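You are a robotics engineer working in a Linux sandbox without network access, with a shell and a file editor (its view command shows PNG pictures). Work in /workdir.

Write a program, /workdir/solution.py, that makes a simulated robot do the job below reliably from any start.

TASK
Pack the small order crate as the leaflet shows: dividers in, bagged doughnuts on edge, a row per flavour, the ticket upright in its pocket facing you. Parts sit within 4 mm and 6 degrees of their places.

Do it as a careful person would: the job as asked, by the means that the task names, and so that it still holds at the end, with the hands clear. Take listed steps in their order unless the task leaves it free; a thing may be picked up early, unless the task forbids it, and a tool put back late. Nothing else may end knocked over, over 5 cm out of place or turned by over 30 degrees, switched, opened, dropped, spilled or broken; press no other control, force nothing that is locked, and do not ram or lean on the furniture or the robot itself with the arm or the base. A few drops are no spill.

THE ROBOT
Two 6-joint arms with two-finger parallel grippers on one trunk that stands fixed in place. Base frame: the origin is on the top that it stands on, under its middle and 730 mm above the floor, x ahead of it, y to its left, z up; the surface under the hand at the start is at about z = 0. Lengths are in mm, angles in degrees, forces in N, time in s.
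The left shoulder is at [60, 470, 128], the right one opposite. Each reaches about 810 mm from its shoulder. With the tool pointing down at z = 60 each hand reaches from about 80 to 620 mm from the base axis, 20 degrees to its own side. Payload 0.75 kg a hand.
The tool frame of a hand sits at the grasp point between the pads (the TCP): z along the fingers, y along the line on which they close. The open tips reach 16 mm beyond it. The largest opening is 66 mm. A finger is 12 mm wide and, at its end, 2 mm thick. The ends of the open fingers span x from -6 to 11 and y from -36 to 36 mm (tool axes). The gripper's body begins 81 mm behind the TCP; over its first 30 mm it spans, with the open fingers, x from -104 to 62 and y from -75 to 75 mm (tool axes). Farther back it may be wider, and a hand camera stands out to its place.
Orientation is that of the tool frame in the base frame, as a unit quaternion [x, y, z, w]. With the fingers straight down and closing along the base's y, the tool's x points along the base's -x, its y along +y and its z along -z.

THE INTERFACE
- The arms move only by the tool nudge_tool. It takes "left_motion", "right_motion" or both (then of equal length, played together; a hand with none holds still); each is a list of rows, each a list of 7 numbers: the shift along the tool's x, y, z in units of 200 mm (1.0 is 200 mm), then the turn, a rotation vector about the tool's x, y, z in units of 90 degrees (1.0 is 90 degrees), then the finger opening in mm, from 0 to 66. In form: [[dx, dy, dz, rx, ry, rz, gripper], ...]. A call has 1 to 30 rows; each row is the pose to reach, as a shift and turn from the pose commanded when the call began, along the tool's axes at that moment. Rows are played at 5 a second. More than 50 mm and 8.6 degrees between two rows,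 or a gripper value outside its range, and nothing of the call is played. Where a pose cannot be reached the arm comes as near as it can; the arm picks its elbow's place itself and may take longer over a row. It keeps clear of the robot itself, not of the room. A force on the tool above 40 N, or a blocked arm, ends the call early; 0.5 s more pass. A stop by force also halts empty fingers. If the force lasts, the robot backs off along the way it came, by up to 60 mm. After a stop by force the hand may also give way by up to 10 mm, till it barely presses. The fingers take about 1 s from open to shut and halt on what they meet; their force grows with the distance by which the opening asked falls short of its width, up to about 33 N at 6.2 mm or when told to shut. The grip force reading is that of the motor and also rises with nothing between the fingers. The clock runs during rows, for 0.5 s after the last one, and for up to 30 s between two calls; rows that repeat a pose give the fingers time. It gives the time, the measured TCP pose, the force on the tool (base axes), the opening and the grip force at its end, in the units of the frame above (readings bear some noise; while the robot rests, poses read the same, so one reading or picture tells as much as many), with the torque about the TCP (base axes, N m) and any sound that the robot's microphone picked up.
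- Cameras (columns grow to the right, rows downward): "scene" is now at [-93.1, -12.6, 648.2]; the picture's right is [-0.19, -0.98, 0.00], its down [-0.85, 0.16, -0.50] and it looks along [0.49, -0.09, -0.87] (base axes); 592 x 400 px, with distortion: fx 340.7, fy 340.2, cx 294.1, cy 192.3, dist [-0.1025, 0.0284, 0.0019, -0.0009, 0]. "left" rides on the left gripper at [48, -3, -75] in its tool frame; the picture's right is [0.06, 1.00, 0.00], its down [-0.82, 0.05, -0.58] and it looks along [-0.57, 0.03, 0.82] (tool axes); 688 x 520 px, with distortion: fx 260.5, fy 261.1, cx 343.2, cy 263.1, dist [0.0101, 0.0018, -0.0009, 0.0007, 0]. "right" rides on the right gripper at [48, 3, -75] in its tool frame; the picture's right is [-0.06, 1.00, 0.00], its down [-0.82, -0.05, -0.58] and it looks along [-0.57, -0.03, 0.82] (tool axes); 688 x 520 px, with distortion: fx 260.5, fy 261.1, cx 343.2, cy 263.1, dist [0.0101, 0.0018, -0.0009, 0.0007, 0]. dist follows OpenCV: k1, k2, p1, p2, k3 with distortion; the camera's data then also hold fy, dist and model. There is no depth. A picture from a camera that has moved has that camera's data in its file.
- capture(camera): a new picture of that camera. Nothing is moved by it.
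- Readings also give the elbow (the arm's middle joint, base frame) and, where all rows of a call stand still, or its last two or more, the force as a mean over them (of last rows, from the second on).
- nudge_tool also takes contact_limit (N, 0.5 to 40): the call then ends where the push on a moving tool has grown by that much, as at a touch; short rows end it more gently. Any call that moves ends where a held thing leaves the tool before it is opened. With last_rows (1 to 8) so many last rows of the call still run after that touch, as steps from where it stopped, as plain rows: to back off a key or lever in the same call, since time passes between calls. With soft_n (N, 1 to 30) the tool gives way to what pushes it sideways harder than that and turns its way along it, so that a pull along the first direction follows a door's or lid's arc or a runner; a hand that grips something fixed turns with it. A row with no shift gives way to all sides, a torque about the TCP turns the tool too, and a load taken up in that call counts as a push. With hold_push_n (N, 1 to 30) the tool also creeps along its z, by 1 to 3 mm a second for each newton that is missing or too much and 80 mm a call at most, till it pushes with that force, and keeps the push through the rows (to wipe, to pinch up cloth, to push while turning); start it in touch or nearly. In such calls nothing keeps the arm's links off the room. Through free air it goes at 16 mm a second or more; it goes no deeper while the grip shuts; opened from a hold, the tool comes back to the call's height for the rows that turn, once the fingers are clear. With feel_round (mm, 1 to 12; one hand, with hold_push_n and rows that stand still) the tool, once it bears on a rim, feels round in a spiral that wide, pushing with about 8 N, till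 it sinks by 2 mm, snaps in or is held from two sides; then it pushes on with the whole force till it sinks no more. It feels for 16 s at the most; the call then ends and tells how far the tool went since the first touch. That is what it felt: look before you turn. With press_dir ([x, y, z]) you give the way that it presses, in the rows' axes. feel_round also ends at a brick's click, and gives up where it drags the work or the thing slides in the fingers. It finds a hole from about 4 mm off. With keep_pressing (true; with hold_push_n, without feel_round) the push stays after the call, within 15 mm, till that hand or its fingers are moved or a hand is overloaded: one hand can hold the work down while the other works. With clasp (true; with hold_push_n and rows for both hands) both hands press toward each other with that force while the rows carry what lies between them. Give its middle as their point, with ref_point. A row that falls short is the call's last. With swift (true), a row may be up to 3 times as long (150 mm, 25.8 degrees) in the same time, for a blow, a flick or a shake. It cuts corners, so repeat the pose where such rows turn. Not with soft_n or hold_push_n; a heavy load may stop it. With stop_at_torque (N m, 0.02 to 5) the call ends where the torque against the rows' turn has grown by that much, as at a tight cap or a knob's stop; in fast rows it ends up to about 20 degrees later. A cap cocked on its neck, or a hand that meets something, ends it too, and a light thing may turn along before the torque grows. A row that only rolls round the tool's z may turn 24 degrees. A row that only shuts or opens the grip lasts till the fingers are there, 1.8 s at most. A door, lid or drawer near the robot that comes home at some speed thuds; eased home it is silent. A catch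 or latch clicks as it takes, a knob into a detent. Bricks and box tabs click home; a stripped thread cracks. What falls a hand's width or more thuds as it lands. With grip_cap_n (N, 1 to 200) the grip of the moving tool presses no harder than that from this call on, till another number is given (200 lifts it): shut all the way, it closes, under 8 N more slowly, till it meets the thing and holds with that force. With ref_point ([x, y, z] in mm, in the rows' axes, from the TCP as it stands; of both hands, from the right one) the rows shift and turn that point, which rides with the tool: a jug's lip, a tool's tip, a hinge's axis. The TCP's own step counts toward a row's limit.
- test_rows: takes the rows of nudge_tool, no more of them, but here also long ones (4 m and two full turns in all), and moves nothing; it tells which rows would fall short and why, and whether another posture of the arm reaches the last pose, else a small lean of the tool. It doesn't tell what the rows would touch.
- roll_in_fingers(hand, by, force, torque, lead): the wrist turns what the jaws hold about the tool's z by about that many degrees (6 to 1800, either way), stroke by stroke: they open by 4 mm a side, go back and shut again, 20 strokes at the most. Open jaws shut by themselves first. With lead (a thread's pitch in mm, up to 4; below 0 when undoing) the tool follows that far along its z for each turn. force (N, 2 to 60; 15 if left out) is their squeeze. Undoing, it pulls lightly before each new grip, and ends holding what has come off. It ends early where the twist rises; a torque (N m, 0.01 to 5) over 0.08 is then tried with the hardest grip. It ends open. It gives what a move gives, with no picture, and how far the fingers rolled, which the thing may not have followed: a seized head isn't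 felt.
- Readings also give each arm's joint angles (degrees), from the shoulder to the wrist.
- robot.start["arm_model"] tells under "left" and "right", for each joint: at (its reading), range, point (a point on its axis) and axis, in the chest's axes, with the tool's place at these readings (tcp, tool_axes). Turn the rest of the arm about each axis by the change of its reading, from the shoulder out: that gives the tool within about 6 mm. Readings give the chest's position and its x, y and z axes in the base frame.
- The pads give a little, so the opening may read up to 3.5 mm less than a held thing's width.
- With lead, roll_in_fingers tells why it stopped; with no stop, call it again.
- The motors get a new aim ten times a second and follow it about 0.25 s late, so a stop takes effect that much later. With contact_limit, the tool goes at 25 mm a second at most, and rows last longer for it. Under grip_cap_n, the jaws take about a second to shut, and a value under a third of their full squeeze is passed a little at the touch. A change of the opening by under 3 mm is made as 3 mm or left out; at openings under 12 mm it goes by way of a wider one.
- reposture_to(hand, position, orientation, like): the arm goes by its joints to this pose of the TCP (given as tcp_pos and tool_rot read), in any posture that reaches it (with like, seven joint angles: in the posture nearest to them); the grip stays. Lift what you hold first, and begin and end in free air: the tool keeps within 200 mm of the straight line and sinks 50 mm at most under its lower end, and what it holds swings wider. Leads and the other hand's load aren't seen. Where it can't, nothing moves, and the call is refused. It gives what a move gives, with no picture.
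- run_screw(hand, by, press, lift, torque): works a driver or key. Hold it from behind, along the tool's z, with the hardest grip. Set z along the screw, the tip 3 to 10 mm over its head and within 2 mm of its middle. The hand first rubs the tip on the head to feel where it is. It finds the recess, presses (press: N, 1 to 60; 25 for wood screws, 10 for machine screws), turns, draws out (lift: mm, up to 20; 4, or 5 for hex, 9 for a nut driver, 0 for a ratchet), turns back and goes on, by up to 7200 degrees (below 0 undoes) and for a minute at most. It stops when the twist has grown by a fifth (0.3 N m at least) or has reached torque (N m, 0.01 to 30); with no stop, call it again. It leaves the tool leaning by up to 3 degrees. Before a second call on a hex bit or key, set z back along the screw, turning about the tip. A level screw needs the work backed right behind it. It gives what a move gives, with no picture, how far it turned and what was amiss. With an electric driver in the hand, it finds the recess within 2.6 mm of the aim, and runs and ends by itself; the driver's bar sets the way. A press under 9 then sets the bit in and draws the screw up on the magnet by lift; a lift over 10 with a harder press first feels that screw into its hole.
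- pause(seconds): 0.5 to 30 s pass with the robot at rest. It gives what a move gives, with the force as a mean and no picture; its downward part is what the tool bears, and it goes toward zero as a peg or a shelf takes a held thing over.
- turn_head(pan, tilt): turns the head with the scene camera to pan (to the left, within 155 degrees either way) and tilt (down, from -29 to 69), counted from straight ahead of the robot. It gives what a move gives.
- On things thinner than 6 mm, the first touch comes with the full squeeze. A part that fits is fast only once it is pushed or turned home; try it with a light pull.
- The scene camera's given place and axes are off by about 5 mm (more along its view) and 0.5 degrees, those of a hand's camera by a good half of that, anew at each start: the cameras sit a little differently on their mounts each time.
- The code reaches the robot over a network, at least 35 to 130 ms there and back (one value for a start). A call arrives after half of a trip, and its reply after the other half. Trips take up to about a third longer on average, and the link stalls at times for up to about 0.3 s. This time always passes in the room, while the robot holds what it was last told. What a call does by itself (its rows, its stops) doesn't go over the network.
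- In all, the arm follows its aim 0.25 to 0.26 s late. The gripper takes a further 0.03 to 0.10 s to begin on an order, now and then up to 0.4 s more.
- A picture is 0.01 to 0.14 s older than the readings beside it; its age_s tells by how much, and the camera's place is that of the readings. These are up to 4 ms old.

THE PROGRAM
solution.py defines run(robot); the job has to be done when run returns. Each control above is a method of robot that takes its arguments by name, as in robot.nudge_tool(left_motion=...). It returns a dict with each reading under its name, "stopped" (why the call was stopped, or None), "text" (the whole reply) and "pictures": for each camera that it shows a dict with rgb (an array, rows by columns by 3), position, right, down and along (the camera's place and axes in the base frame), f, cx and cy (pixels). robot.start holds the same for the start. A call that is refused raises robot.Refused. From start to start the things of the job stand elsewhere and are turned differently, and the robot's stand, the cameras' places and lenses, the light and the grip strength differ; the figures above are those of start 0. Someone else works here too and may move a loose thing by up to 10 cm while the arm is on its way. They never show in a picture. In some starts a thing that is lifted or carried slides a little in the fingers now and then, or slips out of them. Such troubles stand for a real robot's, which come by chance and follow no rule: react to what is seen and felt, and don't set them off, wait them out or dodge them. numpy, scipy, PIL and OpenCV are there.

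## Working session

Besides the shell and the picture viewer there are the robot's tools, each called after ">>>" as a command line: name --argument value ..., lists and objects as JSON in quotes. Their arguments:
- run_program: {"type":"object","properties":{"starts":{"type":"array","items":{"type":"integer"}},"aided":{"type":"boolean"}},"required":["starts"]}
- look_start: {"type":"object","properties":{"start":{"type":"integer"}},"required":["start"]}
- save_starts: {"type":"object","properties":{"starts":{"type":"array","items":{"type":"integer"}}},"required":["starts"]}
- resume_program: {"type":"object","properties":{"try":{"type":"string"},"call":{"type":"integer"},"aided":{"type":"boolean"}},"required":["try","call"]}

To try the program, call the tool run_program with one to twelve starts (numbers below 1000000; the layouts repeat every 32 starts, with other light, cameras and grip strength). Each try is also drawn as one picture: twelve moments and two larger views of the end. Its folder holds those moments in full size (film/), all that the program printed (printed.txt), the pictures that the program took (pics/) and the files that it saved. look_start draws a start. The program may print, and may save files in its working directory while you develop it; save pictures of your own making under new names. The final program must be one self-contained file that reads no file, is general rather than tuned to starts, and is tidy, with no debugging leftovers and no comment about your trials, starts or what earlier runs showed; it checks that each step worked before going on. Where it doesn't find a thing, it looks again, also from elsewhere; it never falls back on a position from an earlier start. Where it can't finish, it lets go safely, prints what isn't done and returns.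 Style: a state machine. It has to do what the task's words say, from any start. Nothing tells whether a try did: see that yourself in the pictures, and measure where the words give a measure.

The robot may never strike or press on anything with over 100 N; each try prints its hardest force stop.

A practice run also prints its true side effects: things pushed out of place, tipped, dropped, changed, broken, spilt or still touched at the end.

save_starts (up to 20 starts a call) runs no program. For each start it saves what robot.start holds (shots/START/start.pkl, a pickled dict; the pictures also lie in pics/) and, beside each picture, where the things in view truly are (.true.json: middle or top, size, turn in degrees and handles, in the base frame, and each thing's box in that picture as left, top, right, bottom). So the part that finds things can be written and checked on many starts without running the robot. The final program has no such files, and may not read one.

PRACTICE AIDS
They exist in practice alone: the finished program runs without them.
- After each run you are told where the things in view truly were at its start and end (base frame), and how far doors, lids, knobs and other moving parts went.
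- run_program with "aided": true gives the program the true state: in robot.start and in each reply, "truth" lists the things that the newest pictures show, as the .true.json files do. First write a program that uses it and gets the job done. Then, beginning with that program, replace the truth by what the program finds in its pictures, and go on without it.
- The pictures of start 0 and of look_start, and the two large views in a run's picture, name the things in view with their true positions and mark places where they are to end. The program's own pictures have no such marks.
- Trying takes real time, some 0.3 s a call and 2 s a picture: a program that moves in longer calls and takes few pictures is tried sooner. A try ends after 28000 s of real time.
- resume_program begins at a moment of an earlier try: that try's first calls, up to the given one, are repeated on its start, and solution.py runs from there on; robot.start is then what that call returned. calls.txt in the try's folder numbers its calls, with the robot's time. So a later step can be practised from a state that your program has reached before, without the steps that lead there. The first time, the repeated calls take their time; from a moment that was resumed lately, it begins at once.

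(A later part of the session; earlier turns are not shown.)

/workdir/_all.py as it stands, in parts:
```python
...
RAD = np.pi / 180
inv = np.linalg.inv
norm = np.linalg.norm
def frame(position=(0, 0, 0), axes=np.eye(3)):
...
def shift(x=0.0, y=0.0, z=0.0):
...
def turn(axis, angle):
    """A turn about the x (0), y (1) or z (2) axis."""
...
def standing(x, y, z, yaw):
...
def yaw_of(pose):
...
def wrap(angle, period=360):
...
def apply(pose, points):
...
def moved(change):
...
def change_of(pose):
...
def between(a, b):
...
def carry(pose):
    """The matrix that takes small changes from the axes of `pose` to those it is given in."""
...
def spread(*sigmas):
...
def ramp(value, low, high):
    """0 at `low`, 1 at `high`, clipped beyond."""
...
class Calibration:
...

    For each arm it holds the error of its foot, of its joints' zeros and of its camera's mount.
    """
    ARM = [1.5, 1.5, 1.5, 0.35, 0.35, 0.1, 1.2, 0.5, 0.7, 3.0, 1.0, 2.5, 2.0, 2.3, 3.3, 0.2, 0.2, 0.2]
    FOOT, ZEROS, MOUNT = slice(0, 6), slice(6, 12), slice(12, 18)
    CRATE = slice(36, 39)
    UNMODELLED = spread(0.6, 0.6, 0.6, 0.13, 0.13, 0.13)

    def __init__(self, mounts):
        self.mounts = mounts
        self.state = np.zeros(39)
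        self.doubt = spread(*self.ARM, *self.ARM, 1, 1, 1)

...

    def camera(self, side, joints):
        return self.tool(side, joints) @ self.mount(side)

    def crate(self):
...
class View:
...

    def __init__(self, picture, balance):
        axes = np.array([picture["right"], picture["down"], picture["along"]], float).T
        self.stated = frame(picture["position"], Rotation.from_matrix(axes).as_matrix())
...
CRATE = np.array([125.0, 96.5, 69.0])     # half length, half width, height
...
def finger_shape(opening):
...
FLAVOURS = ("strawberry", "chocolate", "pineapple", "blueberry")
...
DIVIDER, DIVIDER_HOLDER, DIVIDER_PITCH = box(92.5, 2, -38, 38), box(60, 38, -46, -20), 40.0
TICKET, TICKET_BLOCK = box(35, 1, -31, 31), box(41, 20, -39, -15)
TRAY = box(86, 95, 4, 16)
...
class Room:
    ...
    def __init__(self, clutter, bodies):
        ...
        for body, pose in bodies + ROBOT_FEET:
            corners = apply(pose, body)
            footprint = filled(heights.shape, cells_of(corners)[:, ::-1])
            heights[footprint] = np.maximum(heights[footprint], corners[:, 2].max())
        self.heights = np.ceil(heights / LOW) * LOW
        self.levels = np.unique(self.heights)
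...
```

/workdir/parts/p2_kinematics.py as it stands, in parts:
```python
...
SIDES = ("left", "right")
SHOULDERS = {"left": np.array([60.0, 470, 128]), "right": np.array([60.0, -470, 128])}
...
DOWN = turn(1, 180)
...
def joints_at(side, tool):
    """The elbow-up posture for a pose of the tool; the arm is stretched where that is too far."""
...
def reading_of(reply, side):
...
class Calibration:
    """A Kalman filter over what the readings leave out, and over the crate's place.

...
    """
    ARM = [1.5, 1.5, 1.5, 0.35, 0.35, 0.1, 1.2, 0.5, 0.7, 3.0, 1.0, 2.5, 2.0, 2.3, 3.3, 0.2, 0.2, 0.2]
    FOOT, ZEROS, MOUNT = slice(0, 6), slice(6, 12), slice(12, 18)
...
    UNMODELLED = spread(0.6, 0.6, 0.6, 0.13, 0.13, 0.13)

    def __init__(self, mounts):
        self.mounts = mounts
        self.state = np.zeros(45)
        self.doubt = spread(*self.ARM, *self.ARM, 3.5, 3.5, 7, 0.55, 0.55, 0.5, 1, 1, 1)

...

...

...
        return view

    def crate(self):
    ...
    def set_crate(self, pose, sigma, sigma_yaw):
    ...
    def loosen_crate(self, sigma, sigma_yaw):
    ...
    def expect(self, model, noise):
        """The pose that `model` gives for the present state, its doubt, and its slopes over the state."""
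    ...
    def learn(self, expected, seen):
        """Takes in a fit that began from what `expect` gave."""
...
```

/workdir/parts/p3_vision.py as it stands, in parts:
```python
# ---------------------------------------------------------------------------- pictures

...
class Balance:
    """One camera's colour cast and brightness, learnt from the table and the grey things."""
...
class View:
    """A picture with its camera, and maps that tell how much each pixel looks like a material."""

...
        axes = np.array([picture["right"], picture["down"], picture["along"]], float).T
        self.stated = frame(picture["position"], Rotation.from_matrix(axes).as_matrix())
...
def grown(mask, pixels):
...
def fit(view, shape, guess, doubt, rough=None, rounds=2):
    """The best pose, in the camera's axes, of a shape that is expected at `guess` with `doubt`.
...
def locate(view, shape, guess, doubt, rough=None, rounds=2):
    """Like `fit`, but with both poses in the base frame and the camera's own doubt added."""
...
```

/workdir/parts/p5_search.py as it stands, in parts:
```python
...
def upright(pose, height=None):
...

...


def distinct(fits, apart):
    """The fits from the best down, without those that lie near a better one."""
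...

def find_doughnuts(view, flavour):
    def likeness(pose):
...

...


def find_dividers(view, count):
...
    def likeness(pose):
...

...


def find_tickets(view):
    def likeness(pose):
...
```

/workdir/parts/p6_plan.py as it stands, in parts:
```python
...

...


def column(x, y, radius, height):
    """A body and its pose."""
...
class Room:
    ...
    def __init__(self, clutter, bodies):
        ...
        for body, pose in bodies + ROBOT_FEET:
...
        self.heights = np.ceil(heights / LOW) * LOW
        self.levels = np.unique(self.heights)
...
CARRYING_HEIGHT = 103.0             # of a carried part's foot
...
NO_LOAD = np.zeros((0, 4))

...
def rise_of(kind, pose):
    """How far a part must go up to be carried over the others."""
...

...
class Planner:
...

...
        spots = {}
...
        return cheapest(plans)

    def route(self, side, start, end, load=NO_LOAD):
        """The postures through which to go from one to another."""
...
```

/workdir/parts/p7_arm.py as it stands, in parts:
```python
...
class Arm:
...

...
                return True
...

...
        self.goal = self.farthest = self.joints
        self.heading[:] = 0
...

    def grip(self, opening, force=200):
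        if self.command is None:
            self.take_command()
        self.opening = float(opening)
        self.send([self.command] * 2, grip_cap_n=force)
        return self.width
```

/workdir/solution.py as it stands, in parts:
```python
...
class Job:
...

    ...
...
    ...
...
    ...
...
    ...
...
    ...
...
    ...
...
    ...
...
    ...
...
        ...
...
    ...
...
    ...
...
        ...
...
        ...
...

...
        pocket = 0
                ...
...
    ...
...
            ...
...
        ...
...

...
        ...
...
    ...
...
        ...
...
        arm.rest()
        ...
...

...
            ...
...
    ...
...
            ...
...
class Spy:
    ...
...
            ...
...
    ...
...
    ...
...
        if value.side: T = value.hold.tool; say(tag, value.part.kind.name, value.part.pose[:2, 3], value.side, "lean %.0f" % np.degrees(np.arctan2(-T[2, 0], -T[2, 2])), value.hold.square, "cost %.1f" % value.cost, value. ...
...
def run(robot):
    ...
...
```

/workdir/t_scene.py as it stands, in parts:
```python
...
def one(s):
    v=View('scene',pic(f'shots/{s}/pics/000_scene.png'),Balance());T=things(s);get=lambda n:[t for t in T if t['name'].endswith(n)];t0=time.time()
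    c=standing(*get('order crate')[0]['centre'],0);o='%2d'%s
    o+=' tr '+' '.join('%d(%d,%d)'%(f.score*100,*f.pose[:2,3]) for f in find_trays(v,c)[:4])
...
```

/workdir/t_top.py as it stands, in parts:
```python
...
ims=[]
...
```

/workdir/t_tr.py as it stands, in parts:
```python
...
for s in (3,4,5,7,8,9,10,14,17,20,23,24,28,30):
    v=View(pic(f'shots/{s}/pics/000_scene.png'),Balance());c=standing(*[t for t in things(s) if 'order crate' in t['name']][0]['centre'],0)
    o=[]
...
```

```bash
cd /workdir && python - <<'E'
s=open('parts/p2_kinematics.py').read()
s=s.replace('''    For each arm it holds the error of its foot, of its joints' zeros and of its camera's mount.
    """''','''    For each arm it holds the error of its foot, of its joints' zeros and of its camera's mount,
    and for the head that of its camera's mount.
    """''')
s=s.replace("    CRATE = slice(36, 39)\n","    HEAD, CRATE = slice(36, 42), slice(42, 45)\n")
s=s.replace("np.zeros(39)","np.zeros(45)").replace("spread(*self.ARM, *self.ARM, 1, 1, 1)","spread(*self.ARM, *self.ARM, 3.5, 3.5, 7, 0.55, 0.55, 0.5, 1, 1, 1)")
s=s.replace('''    def camera(self, side, joints):
        return self.tool(side, joints) @ self.mount(side)
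''','''    def camera(self, view):
        if view.camera == "scene":
            return view.stated @ moved(self.state[self.HEAD])
        joints = joints_at(view.camera, view.stated @ inv(self.mounts[view.camera]))
        return self.tool(view.camera, joints) @ self.mount(view.camera)

    def correct(self, view):
        view.pose, view.doubt, _ = self.expect(lambda: self.camera(view), self.UNMODELLED)
        return view
''')
open('parts/p2_kinematics.py','w').write(s)
s=open('parts/p3_vision.py').read()
s=s.replace("def __init__(self, picture, balance):\n","def __init__(self, camera, picture, balance):\n        self.camera = camera\n")
open('parts/p3_vision.py','w').write(s)
s=open('parts/p7_arm.py').read()
s=s.replace('''    def grip(self, opening, force=200):
        if self.command is None:
            self.take_command()
        self.opening = float(opening)
        self.send([self.command] * 2, grip_cap_n=force)
        return self.width
''','''    def lower(self, tool, slack):
        """Goes down to a pose, pressing lightly if need be; tells whether it came within `slack` of it."""
        for press in (1, 5, 9):
            self.glide(shift(z=-press) @ tool, 4, free=False)
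            if self.tool[2, 3] - tool[2, 3] < slack:
                return True
        return False

    def rest(self):
        """Stops pushing on whatever the hand touches."""
        self.goal = self.farthest = self.joints
        self.heading[:] = 0
        self.follow([self.goal], free=False)

    def grip(self, opening, force=200):
        if self.command is None:
            self.take_command()
        self.opening = float(opening)
        self.send([self.command] * 2, grip_cap_n=force)
        return self.width
''')
open('parts/p7_arm.py','w').write(s)
E
sed -i "s/View(pic(/View('scene',pic(/" t_scene.py t_room.py t_plan.py t_dn4.py t_o.py t_top.py
cat > parts/p8_job.py <<'E'
# ---------------------------------------------------------------------------- the job

HOME = np.array([0.0, -20, 95, 0, 75, 0])
TUCKED = np.array([-10.0, 90, 0, 100])
HEAD_TURNS = ((0, 60), (42, 58), (-42, 58))
POCKET_FAR = -90        # the crate's yaw when its pocket is on the far side


class Job:
    """The states of the job. Each is a method that returns the name of the next."""

    def __init__(self, robot):
        self.robot = robot
        self.balances = {camera: Balance() for camera in ("scene", *SIDES)}
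        pictures = robot.start["pictures"]
        self.calibration = Calibration({side: inv(reading_of(robot.start, side)) @ View(side, pictures[side], self.balances[side]).stated
                                        for side in SIDES})
        self.arms = {side: Arm(robot, side, self.calibration) for side in SIDES}
        self.views, self.clutter = [], None
        self.crate = Part(KINDS["crate"], None)
        self.parts, self.fixtures, self.packed = [], [], []
        self.plan = self.grip = None

    # ------------------------------------------------------------------ knowing and seeing

    @property
    def arm(self):
        return self.arms[self.plan.side]

    @property
    def load(self):
        return NO_LOAD if self.grip is None else load_of(self.plan.part.kind, self.grip)

    def bodies(self, without=None):
        loose = [(part.kind.body, part.pose) for part in [self.crate] + self.parts if part is not without]
        return self.fixtures + loose + [(place.kind.body, self.crate.pose @ place.pose) for place in self.packed]

    def planner(self, without=None):
        if without is None and self.grip is not None:
            without = self.plan.part
        return Planner(self.calibration, Room(self.clutter, self.bodies(without)))

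    def open_places(self):
        """The empty places of the first step of the leaflet that has any."""
        steps = ([place for place in step if not any(place is other for other in self.packed)] for step in STEPS)
        return next((places for places in steps if places), [])

    def look(self, camera):
        picture = self.robot.capture(camera=camera)["pictures"][camera]
        return self.calibration.correct(View(camera, picture, self.balances[camera]))

    def look_around(self):
        views = []
        for pan, tilt in HEAD_TURNS:
            self.robot.turn_head(pan=pan, tilt=tilt)
            views.append(self.look("scene"))
        return views

    def see_fingers(self, view, opening):
        """Learns from the fingers how the camera sits on the hand."""
        expected = self.calibration.expect(lambda: inv(self.calibration.mount(view.camera)), spread(0.1, 0.1, 0.1, 0.02, 0.02, 0.02))
        found = fit(view, finger_shape(opening), *expected[:2])
        self.note("fingers", view, found)
        if found.share > 0.4:
            self.calibration.learn(expected, found)

    def see_crate(self, view, least, rounds=2):
        """Learns from the crate; gives its pose as this view has it, or None if it does not show."""
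        def model():
            return inv(self.calibration.camera(view)) @ self.calibration.crate()

        lever = carry(inv(model()))
        expected = self.calibration.expect(model, lever @ Calibration.UNMODELLED @ lever.T)
        found = fit(view, crate_shape, *expected[:2], crate_outline, rounds)
        self.note("crate", view, found, expected[0])
        if found.share < least:
            return None
        self.calibration.learn(expected, found)
        self.crate.pose = self.calibration.crate()
        return self.calibration.correct(view).pose @ found.pose

    def see_part(self, view, part, sigma, sigma_yaw):
        """Corrects the pose of a part that stands on the table; tells whether it showed."""
        if part is self.crate:
            self.calibration.loosen_crate(1, 0.4)
            return self.see_crate(view, 0.45) is not None
        shape = ticket_in_block_shape if part.kind.name == "ticket" else part.kind.shape
        found = locate(view, shape, part.pose, on_table(sigma, sigma_yaw), rounds=3)
        self.note("part", view, found, part.pose)
        if found.share > 0.35:
            part.pose = upright(found.pose, part.pose[2, 3])
        return found.share > 0.35

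    def see_held(self, view):
        """Corrects how the part sits in the fingers."""
        kind, mount = self.plan.part.kind, self.calibration.mount(view.camera)
        lever = carry(self.grip @ frame(PINCH))
        doubt = lever @ spread(3, 0.2, 2, 0.3, 3, 0.3) @ lever.T
        found = fit(view, kind.shape, inv(self.grip @ mount), doubt)
        self.note("held", view, found, inv(self.grip @ mount))

    def map_table(self):
        """Finds the loose things in the views, and how high the rest may be."""
        views = [self.calibration.correct(view) for view in self.views]

        def poses(finder, *arguments, apart):
            fits = distinct([found for view in views for found in finder(view, *arguments)], apart)
            return [found.pose for found in fits if not covers(self.crate.kind.body, self.crate.pose, found.pose)]

        trays = poses(find_trays, self.crate.pose, apart=160)
        self.fixtures, self.parts = [(TRAY, pose) for pose in trays], []
        for flavour in FLAVOURS:
            self.parts += [Part(KINDS[flavour], upright(pose, 36 + TRAY[0, 2] * any(covers(TRAY, tray, pose) for tray in trays)))
                           for pose in poses(find_doughnuts, flavour, apart=35)]
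        for pose in poses(find_tickets, apart=60)[:1]:
            self.parts.append(Part(KINDS["ticket"], pose if wrap(yaw_of(pose)) < 0 else pose @ HALF_TURN))
            self.fixtures.append((TICKET_BLOCK, pose))
        count = 2 - sum(place.kind.name == "divider" for place in self.packed)
        for pose in poses(find_dividers, count, apart=60)[:1] if count else []:
            self.parts += [Part(KINDS["divider"], pose @ shift(y=offset)) for offset in divider_offsets(count)]
            self.fixtures.append((DIVIDER_HOLDER, pose))
        self.clutter = clutter_of(views, self.bodies())

    # ------------------------------------------------------------------ moving

    def go(self, side, joints):
        """Moves an arm through the open, once the other is out of its way."""
        for arm, end in [(other, HOME) for other in self.arms.values() if other.side != side] + [(self.arms[side], joints)]:
            if abs(arm.goal - end).max() > 0.5:
                arm.travel(self.planner().route(arm.side, arm.goal, end, self.load if arm.side == side else NO_LOAD))

    def go_to(self, side, tool):
        self.go(side, self.calibration.joints(side, tool))

    def go_above(self, tool, rise):
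        cost, high = self.planner().above(self.plan.side, tool, rise, self.load)
        if high is None:
            raise Trouble("the place is out of reach")
        self.go_to(self.plan.side, high)

    def withdraw(self, rise):
        """Goes straight up from between things, then on to the height for carrying."""
        start = self.calibration.tool(self.plan.side, self.arm.goal)
        self.arm.glide(shift(z=35) @ start, 5, free=False)
        cost, high = self.planner().above(self.plan.side, start, rise, self.load)
        self.arm.glide(high, 12)

    def viewpoint(self, side, tilt, roll):
        """A pose from which a hand's camera has the whole crate before it."""
        middle = apply(self.crate.pose, 40 * Z)
        way, planner = middle - SHOULDERS[side], self.planner()
        base = frame(middle) @ turn(2, np.arctan2(way[1], way[0]) / RAD) @ turn(0, tilt)
        poses = [(lean, base @ turn(1, -lean) @ DOWN @ turn(2, roll) @ shift(25, 0, -190)) for lean in range(-10, 65, 5)]
        return min(poses, key=lambda pair: (pair[0] / 30) ** 2 + planner.strain_at(side, pair[1]))[1]

    # ------------------------------------------------------------------ the states

    def start(self):
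        for arm in self.arms.values():
            arm.travel([np.r_[arm.goal[0], TUCKED, arm.goal[5]], HOME])
        self.views = self.look_around()
        crate = next((pose for pose in map(find_crate, self.views) if pose is not None), None)
        if crate is None:
            raise Trouble("the crate is not in sight")
        self.calibration.set_crate(crate, 12, 1.5)
        self.crate.pose = crate
        self.see_crate(self.views[0], 0.3)
        self.clutter = clutter_of(self.views, self.bodies())
        return "calibrate"

    def calibrate(self):
        """Each hand looks at its fingers and, from three sides, at the crate."""
        pocket = 0
        for side in sorted(SIDES, key=lambda side: gap(frame(SHOULDERS[side]), self.crate.pose)):
            for tilt, roll, opening in ((0, 0, 66), (14, 50, 41), (-14, -50, 54)):
                self.arms[side].opening = opening
                self.go_to(side, self.viewpoint(side, tilt, roll))
                view = self.look(side)
                self.see_fingers(view, self.arms[side].width)
                seen = self.see_crate(view, 0.5, 9)
                if seen is None:
                    raise Trouble(f"the {side} camera does not make out the crate")
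                pocket += sum(sign * shown(view, "blue", seen, (0, sign * 101, 71), (30, 1.5, 1)) for sign in (1, -1))
                self.views.append(view)
        self.note("pocket", None, pocket)
        self.calibration.state[Calibration.CRATE][2] += 180 * (pocket < 0)
        self.crate.pose = self.calibration.crate()
        self.map_table()
        return "choose"

    def choose(self):
        places = self.open_places()
        if not places:
            return "finish"
        if abs(wrap(yaw_of(self.crate.pose) - POCKET_FAR)) > 15:
            tickets = [part for part in self.parts if part.kind.name == "ticket"]
            self.plan = self.planner(self.crate).turning(self.crate, tickets)
        else:
            parts = [part for part in self.parts if part.kind is places[0].kind]
            if not parts:
                raise Trouble(f"no {places[0].kind.name} is in sight")
            self.plan = self.planner().next_move(parts, places, self.crate.pose)
        self.note("plan", None, self.plan)
        if self.plan.cost > HOPELESS:
            raise Trouble("no arm can make the next move")
        return "approach"

    def approach(self):
        """Looks at the part from above; plans anew if it is not as it was thought to be."""
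        part, hold = self.plan.part, self.plan.hold
        before = part.pose
        self.arm.opening = part.kind.opening
        self.go_above(part.pose @ hold.tool, rise_of(part.kind, part.pose))
        if not self.see_part(self.look(self.plan.side), part, 7, 10):
            raise Trouble(f"the {part.kind.name} is not where it was")
        if gap(before, part.pose) > 20 or abs(between(before, part.pose)[5]) > 12:
            return "choose"
        return "grasp"

    def grasp(self):
        part, hold, arm = self.plan.part, self.plan.hold, self.arm
        fingers = [(PINCH[0], side * (part.kind.opening / 2 + 6), -4, 6) for side in (-1, 1)]
        fingers = np.c_[apply(part.pose @ hold.tool, np.array(fingers)[:, :3]), (6, 6)]
        if self.planner(part).room.clearance(fingers) < 6:
            arm.opening = min(part.kind.opening, part.kind.width + 9)
        arm.glide(shift(z=45) @ part.pose @ hold.tool, 12)
        if not self.see_part(self.look(arm.side), part, 2, 3):
            raise Trouble(f"the {part.kind.name} is not where it was")
        arm.settle(shift(z=30) @ part.pose @ hold.tool)
        if not arm.lower(part.pose @ hold.tool, 3):
            raise Trouble(f"the fingers landed on the {part.kind.name}")
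        arm.rest()
        width = arm.grip(0, part.kind.force)
        self.note("grasp", None, width)
        if not part.kind.width / 2 - 0.7 < width < part.kind.width + 6:
            raise Trouble(f"the fingers missed the {part.kind.name}")
        self.grip = hold.tool @ moved(between(part.pose @ hold.tool, arm.tool) * ([1, 0, 1, 0, 1, 0] if hold.square else 1))
        self.withdraw(rise_of(part.kind, part.pose))
        return "align" if self.plan.place else "set_down"

    def set_down(self):
        part, goal, arm = self.plan.part, self.plan.goal, self.arm
        self.go_above(goal @ self.grip, rise_of(part.kind, goal))
        self.note("carried", None, None)
        arm.glide(shift(z=25) @ goal @ self.grip, 10)
        arm.lower(goal @ self.grip, 1)
        arm.rest()
        part.pose = upright(arm.tool @ inv(self.grip), goal[2, 3])
        arm.grip(part.kind.opening)
        self.grip = None
        self.withdraw(rise_of(part.kind, goal))
        if part is self.crate:
            self.calibration.set_crate(part.pose, 5, 3)
            self.go_to(arm.side, self.viewpoint(arm.side, 0, 0))
            if self.see_crate(self.look(arm.side), 0.5, 6) is None:
                raise Trouble("the crate is not where it was put")
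        return "choose"

    def align(self):
        """Brings the part just over its place, as the hand's camera sees the two."""
        place, arm, kind = self.plan.place, self.arm, self.plan.part.kind
        seat = min((place.pose @ side for side in kind.turns), key=lambda pose: abs(between(self.plan.goal, self.crate.pose @ pose)[5]))
        self.go_to(arm.side, shift(z=rise_of(kind, seat)) @ self.crate.pose @ seat @ self.grip)
        view = self.look(arm.side)
        self.calibration.loosen_crate(1.5, 0.6)
        crate = self.see_crate(view, 0.4, 3)
        if crate is None:
            raise Trouble("the crate is not where it was")
        self.see_held(view)
        self.seat = crate @ seat
        return "insert"

    def insert(self):
        place, arm, kind = self.plan.place, self.arm, self.plan.part.kind
        depth = place.mouth - place.pose[2, 3] - kind.body[:, 2].min()

        def tool(height):
            return self.seat @ shift(z=height) @ self.grip

        for _ in range(3):
            arm.settle(tool(depth + 7))
            miss = change_of(inv(self.seat @ shift(z=depth + 7)) @ arm.tool @ inv(self.grip))
            if abs(miss[1]) < 0.7 and abs(miss[0]) < 1.5:
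                break
        self.note("hover", None, miss)
        entered = arm.lower(tool(depth - 7), 3.5)
        self.note("entered", None, entered)
        seated = entered and arm.lower(tool(0), 1.5)
        self.note("seated", None, seated)
        if not seated:
            arm.rest()
            arm.glide(tool(depth + 20), 5, free=False)
            self.tries = getattr(self, "tries", 0) + 1
            if self.tries > 8:
                raise Trouble("does not go in")
            return "align"
        arm.rest()
        arm.grip(max(kind.width + 6, 14))
        self.parts.remove(self.plan.part)
        self.packed.append(place)
        self.grip = None
        self.withdraw(75)
        return "check"

    def check(self):
        view, place = self.look(self.plan.side), self.plan.place
        self.calibration.loosen_crate(1.5, 0.6)
        crate = self.see_crate(view, 0.4, 3)
        if crate is not None:
            found = locate(view, place.kind.shape, crate @ place.pose, on_table(2, 3))
            self.note("check", view, found, crate @ place.pose)
        return "choose"

    def finish(self):
        for side in SIDES:
            self.go(side, HOME)
        return None

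    def note(self, *arguments):
        pass


def run(robot):
    job, state = Job(robot), "start"
    while state:
        state = getattr(job, state)()


E
python - <<'E'
s=open('/workdir/parts/p5_search.py').read()
a=s.index('def find_dividers');b=s.index('def find_tickets')
s=s[:a]+'''def divider_offsets(count):
    return DIVIDER_PITCH * (np.arange(count) - (count - 1) / 2)


def find_dividers(view, count):
    """The fits of a group of one or two dividers that stand side by side."""
    def likeness(pose):
        return min(shown(view, "blue", pose, (0, offset, 15), (80, 0, 18)) for offset in divider_offsets(count))

    seeds = seeds_at(blobs(view, "blue", 55, 100)[:5], 46, 15)
    return search(view, divider_pair_shape if count == 2 else divider_shape, seeds, on_table(22, 10), likeness, 0.15, 60)


'''+s[b:]
s=s.replace('''def distinct(fits''','''def covers(body, pose, other):
    """Whether the middle of `other` lies over a box-shaped body."""
    return bool((abs(apply(inv(pose), other[:3, 3])) < body.max(0))[:2].all())


def distinct(fits''')
open('/workdir/parts/p5_search.py','w').write(s)
s=open('/workdir/parts/p6_plan.py').read()
s=s.replace('''    def route(self''','''    def turning(self, crate, tickets):
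        """The best way to put the crate on a bare spot with its pocket on the far side."""
        bare = (self.room.heights == 0) | grown(footprint(crate.kind.body, crate.pose), 1) & (self.room.heights <= LOW)
        spots = {}
        for yaw in (POCKET_FAR, POCKET_FAR - 7, POCKET_FAR + 7):
            outline_cells = footprint(crate.kind.body, standing(*GRID[30, 30], yaw))[:61, :61].astype(np.uint8)
            space = cv2.erode(signed_distance(~bare), outline_cells)[::2, ::2]
            rank = 6 * ramp(space, 25, 0) ** 2 + (norm(GRID[::2, ::2] - (250, -40, 0), axis=-1) / 150) ** 2 + abs(yaw - POCKET_FAR) / 10
            spots.update({(*spot, yaw): cost for spot, cost in zip(GRID[::2, ::2][space > 0], rank[space > 0])})
        takings, plans = self.takings(crate, True), []
        ticket_ways = [way for ticket in tickets for way in self.takings(ticket, True)]
        for spot in sorted(spots, key=spots.get)[:45:3]:
            pose = standing(*spot)
            plan = cheapest(self.setting_down(way, pose) for way in takings)
            onward = min(self.packing(ticket_ways, STEPS[-1][0], pose).cost, 10)
            plans.append(plan._replace(cost=plan.cost + onward + spots[spot]))
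        return cheapest(plans)

    def route(self''')
s=s.replace('''def column(''','''def footprint(body, pose):
    return filled(GRID.shape[:2], cells_of(apply(pose, body))[:, ::-1])


def column(''')
s=s.replace('''            corners = apply(pose, body)
            footprint = filled(heights.shape, cells_of(corners)[:, ::-1])
            heights[footprint] = np.maximum(heights[footprint], corners[:, 2].max())
''','''            heights = np.maximum(heights, footprint(body, pose) * apply(pose, body)[:, 2].max())
''')
s=s.replace("NO_LOAD = np","POCKET_FAR = -90                    # the crate's yaw when its pocket is on the far side\nNO_LOAD = np")
s=s.replace('''    return CARRYING_HEIGHT - pose[2, 3] - kind.body[:, 2].min()''','''    return CARRYING_HEIGHT - pose[2, 3] - kind.body[:, 2].min() + 30 * (kind.name == "crate")''')
open('/workdir/parts/p6_plan.py','w').write(s)
s=open('/workdir/parts/p8_job.py').read()
s=s.replace("POCKET_FAR = -90        # the crate's yaw when its pocket is on the far side\n","")
open('/workdir/parts/p8_job.py','w').write(s)
E
cat > x_dev.py <<'E'
# ---- development harness: logs against the truth when it is there
import pickle, time, traceback
np.set_printoptions(precision=1, suppress=True, linewidth=200)
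LOG = []
class Spy:
    def __init__(s, robot): s._r, s.start, s.Refused, s.n, s.pics, s.truth, s.t = robot, robot.start, robot.Refused, 0, 0, robot.start.get("truth"), 0
    def __getattr__(s, name):
        def call(**kw):
            r = getattr(s._r, name)(**kw); s.n += 1
            s.truth = r.get("truth", s.truth); s.t = r.get("time_s", s.t)
            odd = {k: v for k, v in r.items() if v and k not in s.start and k not in ("truth", "pictures", "text") and "allow a turn" not in k}
            if odd: say("  reply", name, odd)
            LOG.append(("call", s.n, name, {k: v for k, v in kw.items() if "motion" not in k}, {k: v for k, v in r.items() if k not in ("pictures", "text")}))
            return r
        return call
LINES = []
def say(*a): LINES.append(" ".join(str(x) for x in a))
def true_pose(t):
    n = t["name"]
    if "order crate" in n: return standing(*t["centre"][:2], 0, t["yaw"]) @ shift(y=-3.5)
    return standing(*t["centre"], t["yaw"] + 90 * n.endswith("divider"))
def versus(job, name, pose):
    T = [t for t in job.robot.truth or [] if name + " doughnut" in t["name"] or t["name"].endswith(name)]
    if not T: return ""
    t = min(T, key=lambda t: norm(true_pose(t)[:3, 3] - pose[:3, 3])); P = true_pose(t)
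    if abs(wrap(yaw_of(P) - yaw_of(pose))) > 90: P = P @ HALF_TURN
    return "true-err %s tilt %s" % (between(P, pose)[[0, 1, 2, 5]], t["tilt"])
def rel(job, name, pose, crate):
    T = [t for t in job.robot.truth or [] if "order crate" in t["name"]]
    return versus(job, name, true_pose(T[0]) @ (HALF_TURN if abs(wrap(T[0]["yaw"] - yaw_of(crate))) > 90 else SAME) @ inv(crate) @ pose) if T else ""
def note(job, what, view, value, guess=None):
    tag = "[%d] %s" % (job.robot.n, what)
    if view is not None: LOG.append((what, job.robot.n, view.camera, view.pose, view.doubt, value and tuple(value), guess, job.plan and job.plan.part and job.plan.part.kind.name))
    if what == "fingers": say(tag, "%.2f" % value.share)
    elif what == "crate": say(tag, view.camera, "%.2f" % value.share, between(guess, value.pose))
    elif what == "part": say(tag, "%.2f" % value.share, between(guess, value.pose), versus(job, job.plan.part.kind.name, value.pose))
    elif what == "held": say(tag, "%.2f" % value.share, between(guess, value.pose), rel(job, job.plan.part.kind.name, job.arm.tool @ inv(job.grip), job.crate.pose))
    elif what == "check": say(tag, "%.2f" % value.share, between(guess, value.pose), rel(job, job.plan.place.kind.name, guess, job.crate.pose))
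    elif what == "plan":
        if value.side: T = value.hold.tool; say(tag, value.part.kind.name, value.part.pose[:2, 3], value.side, "lean %.0f" % np.degrees(np.arctan2(-T[2, 0], -T[2, 2])), value.hold.square, "cost %.1f" % value.cost, value.place.name if value.place else value.goal[:2, 3], versus(job, value.part.kind.name, value.part.pose))
    elif what in ("entered", "seated"): say(tag, value, change_of(inv(job.seat) @ job.arm.tool @ inv(job.grip)), "w", job.arm.width)
    elif what == "carried": job.look(job.plan.side); say(tag, versus(job, job.plan.part.kind.name, job.arm.tool @ inv(job.grip)))
    else: say(tag, value)
Job.note = note
_run = run
def run(robot):
    t0 = time.process_time(); spy = Spy(robot)
    try: _run(spy)
    except Exception: say(traceback.format_exc()[-700:]); print(traceback.format_exc()[-400:])
    open("notes.txt", "w").write("\n".join(LINES) + "\n"); pickle.dump(LOG, open("log.pkl", "wb"))
    print("cpu %.0f" % (time.process_time() - t0))
E
python build.py x_dev.py && python -c "import solution"
```

```text
(no output)
```

>>> run_program --starts '[2]' --aided true

```text
start 2: the program ran to its end; ended at 597 s after 279 calls; force stops 0; side effects: none; picture: runs/011_start2/film.png
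truly, at the start (base frame, mm): small order crate middle [332.0, -70.0, 37.0], turned -90.0 degrees; sealed strawberry doughnut middle [271.0, 135.0, 40.0], turned -90.0 degrees; sealed strawberry doughnut middle [449.0, 333.0, 36.0], turned -73.0 degrees; sealed strawberry doughnut middle [158.0, -27.0, 36.0], turned 91.0 degrees; sealed chocolate doughnut middle [217.0, 349.0, 36.0], turned -54.0 degrees; sealed chocolate doughnut middle [143.0, 179.0, 36.0], turned -136.0 degrees; sealed chocolate doughnut middle [195.0, -384.0, 36.0], turned -150.0 degrees; sealed pineapple doughnut middle [563.0, 194.0, 36.0], turned 13.0 degrees; sealed pineapple doughnut middle [139.0, -264.0, 36.0], turned 44.0 degrees; sealed pineapple doughnut middle [466.0, -257.0, 36.0], turned -78.0 degrees; crate divider middle [302.0, -476.0, 46.0], turned -91.0 degrees; crate divider middle [301.0, -516.0, 46.0], turned -91.0 degrees; order ticket middle [302.0, 357.0, 39.0], turned -79.0 degrees; sealed blueberry doughnut middle [328.0, 135.0, 40.0], turned -90.0 degrees; sealed blueberry doughnut middle [385.0, -359.0, 40.0], turned -90.0 degrees; ribbed steel tray middle [328.0, 177.0, 8.0], turned -90.0 degrees
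truly, at the end (base frame, mm): small order crate middle [331.0, -69.0, 37.0], turned -90.0 degrees; sealed strawberry doughnut middle [270.0, 16.0, 40.0], turned 90.0 degrees; sealed strawberry doughnut middle [327.0, 14.0, 40.0], turned 90.0 degrees; sealed strawberry doughnut middle [383.0, 15.0, 40.0], turned 90.0 degrees; sealed chocolate doughnut middle [270.0, -68.0, 40.0], turned 90.0 degrees; sealed chocolate doughnut middle [328.0, -67.0, 40.0], turned 91.0 degrees; sealed chocolate doughnut middle [386.0, -69.0, 40.0], turned 90.0 degrees; sealed pineapple doughnut middle [563.0, 194.0, 36.0], turned 13.0 degrees; sealed pineapple doughnut middle [385.0, -151.0, 40.0], turned -90.0 degrees; sealed pineapple doughnut middle [328.0, -151.0, 40.0], turned 90.0 degrees; crate divider middle [328.0, -111.0, 42.0], turned -90.0 degrees; crate divider middle [328.0, -28.0, 42.0], turned -90.0 degrees; order ticket middle [302.0, 357.0, 39.0], turned -79.0 degrees; sealed blueberry doughnut middle [328.0, 135.0, 40.0], turned -90.0 degrees; ribbed steel tray middle [328.0, 177.0, 8.0], turned -90.0 degrees; leaflet middle [619.0, -86.0, 133.0], turned -90.0 degrees
Traceback (most recent call last):
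  File "solution.py", line 1465, in run
    try: _run(spy)
         ~~~~^^^^^
  File "solution.py", line 1415, in run
    state = getattr(job, state)()
  File "solution.py", line 1317, in grasp
    raise Trouble(f"the {part.kind.name} is not where it was")
<run_path>.Trouble: the pineapple is not where it was

cpu 48
```

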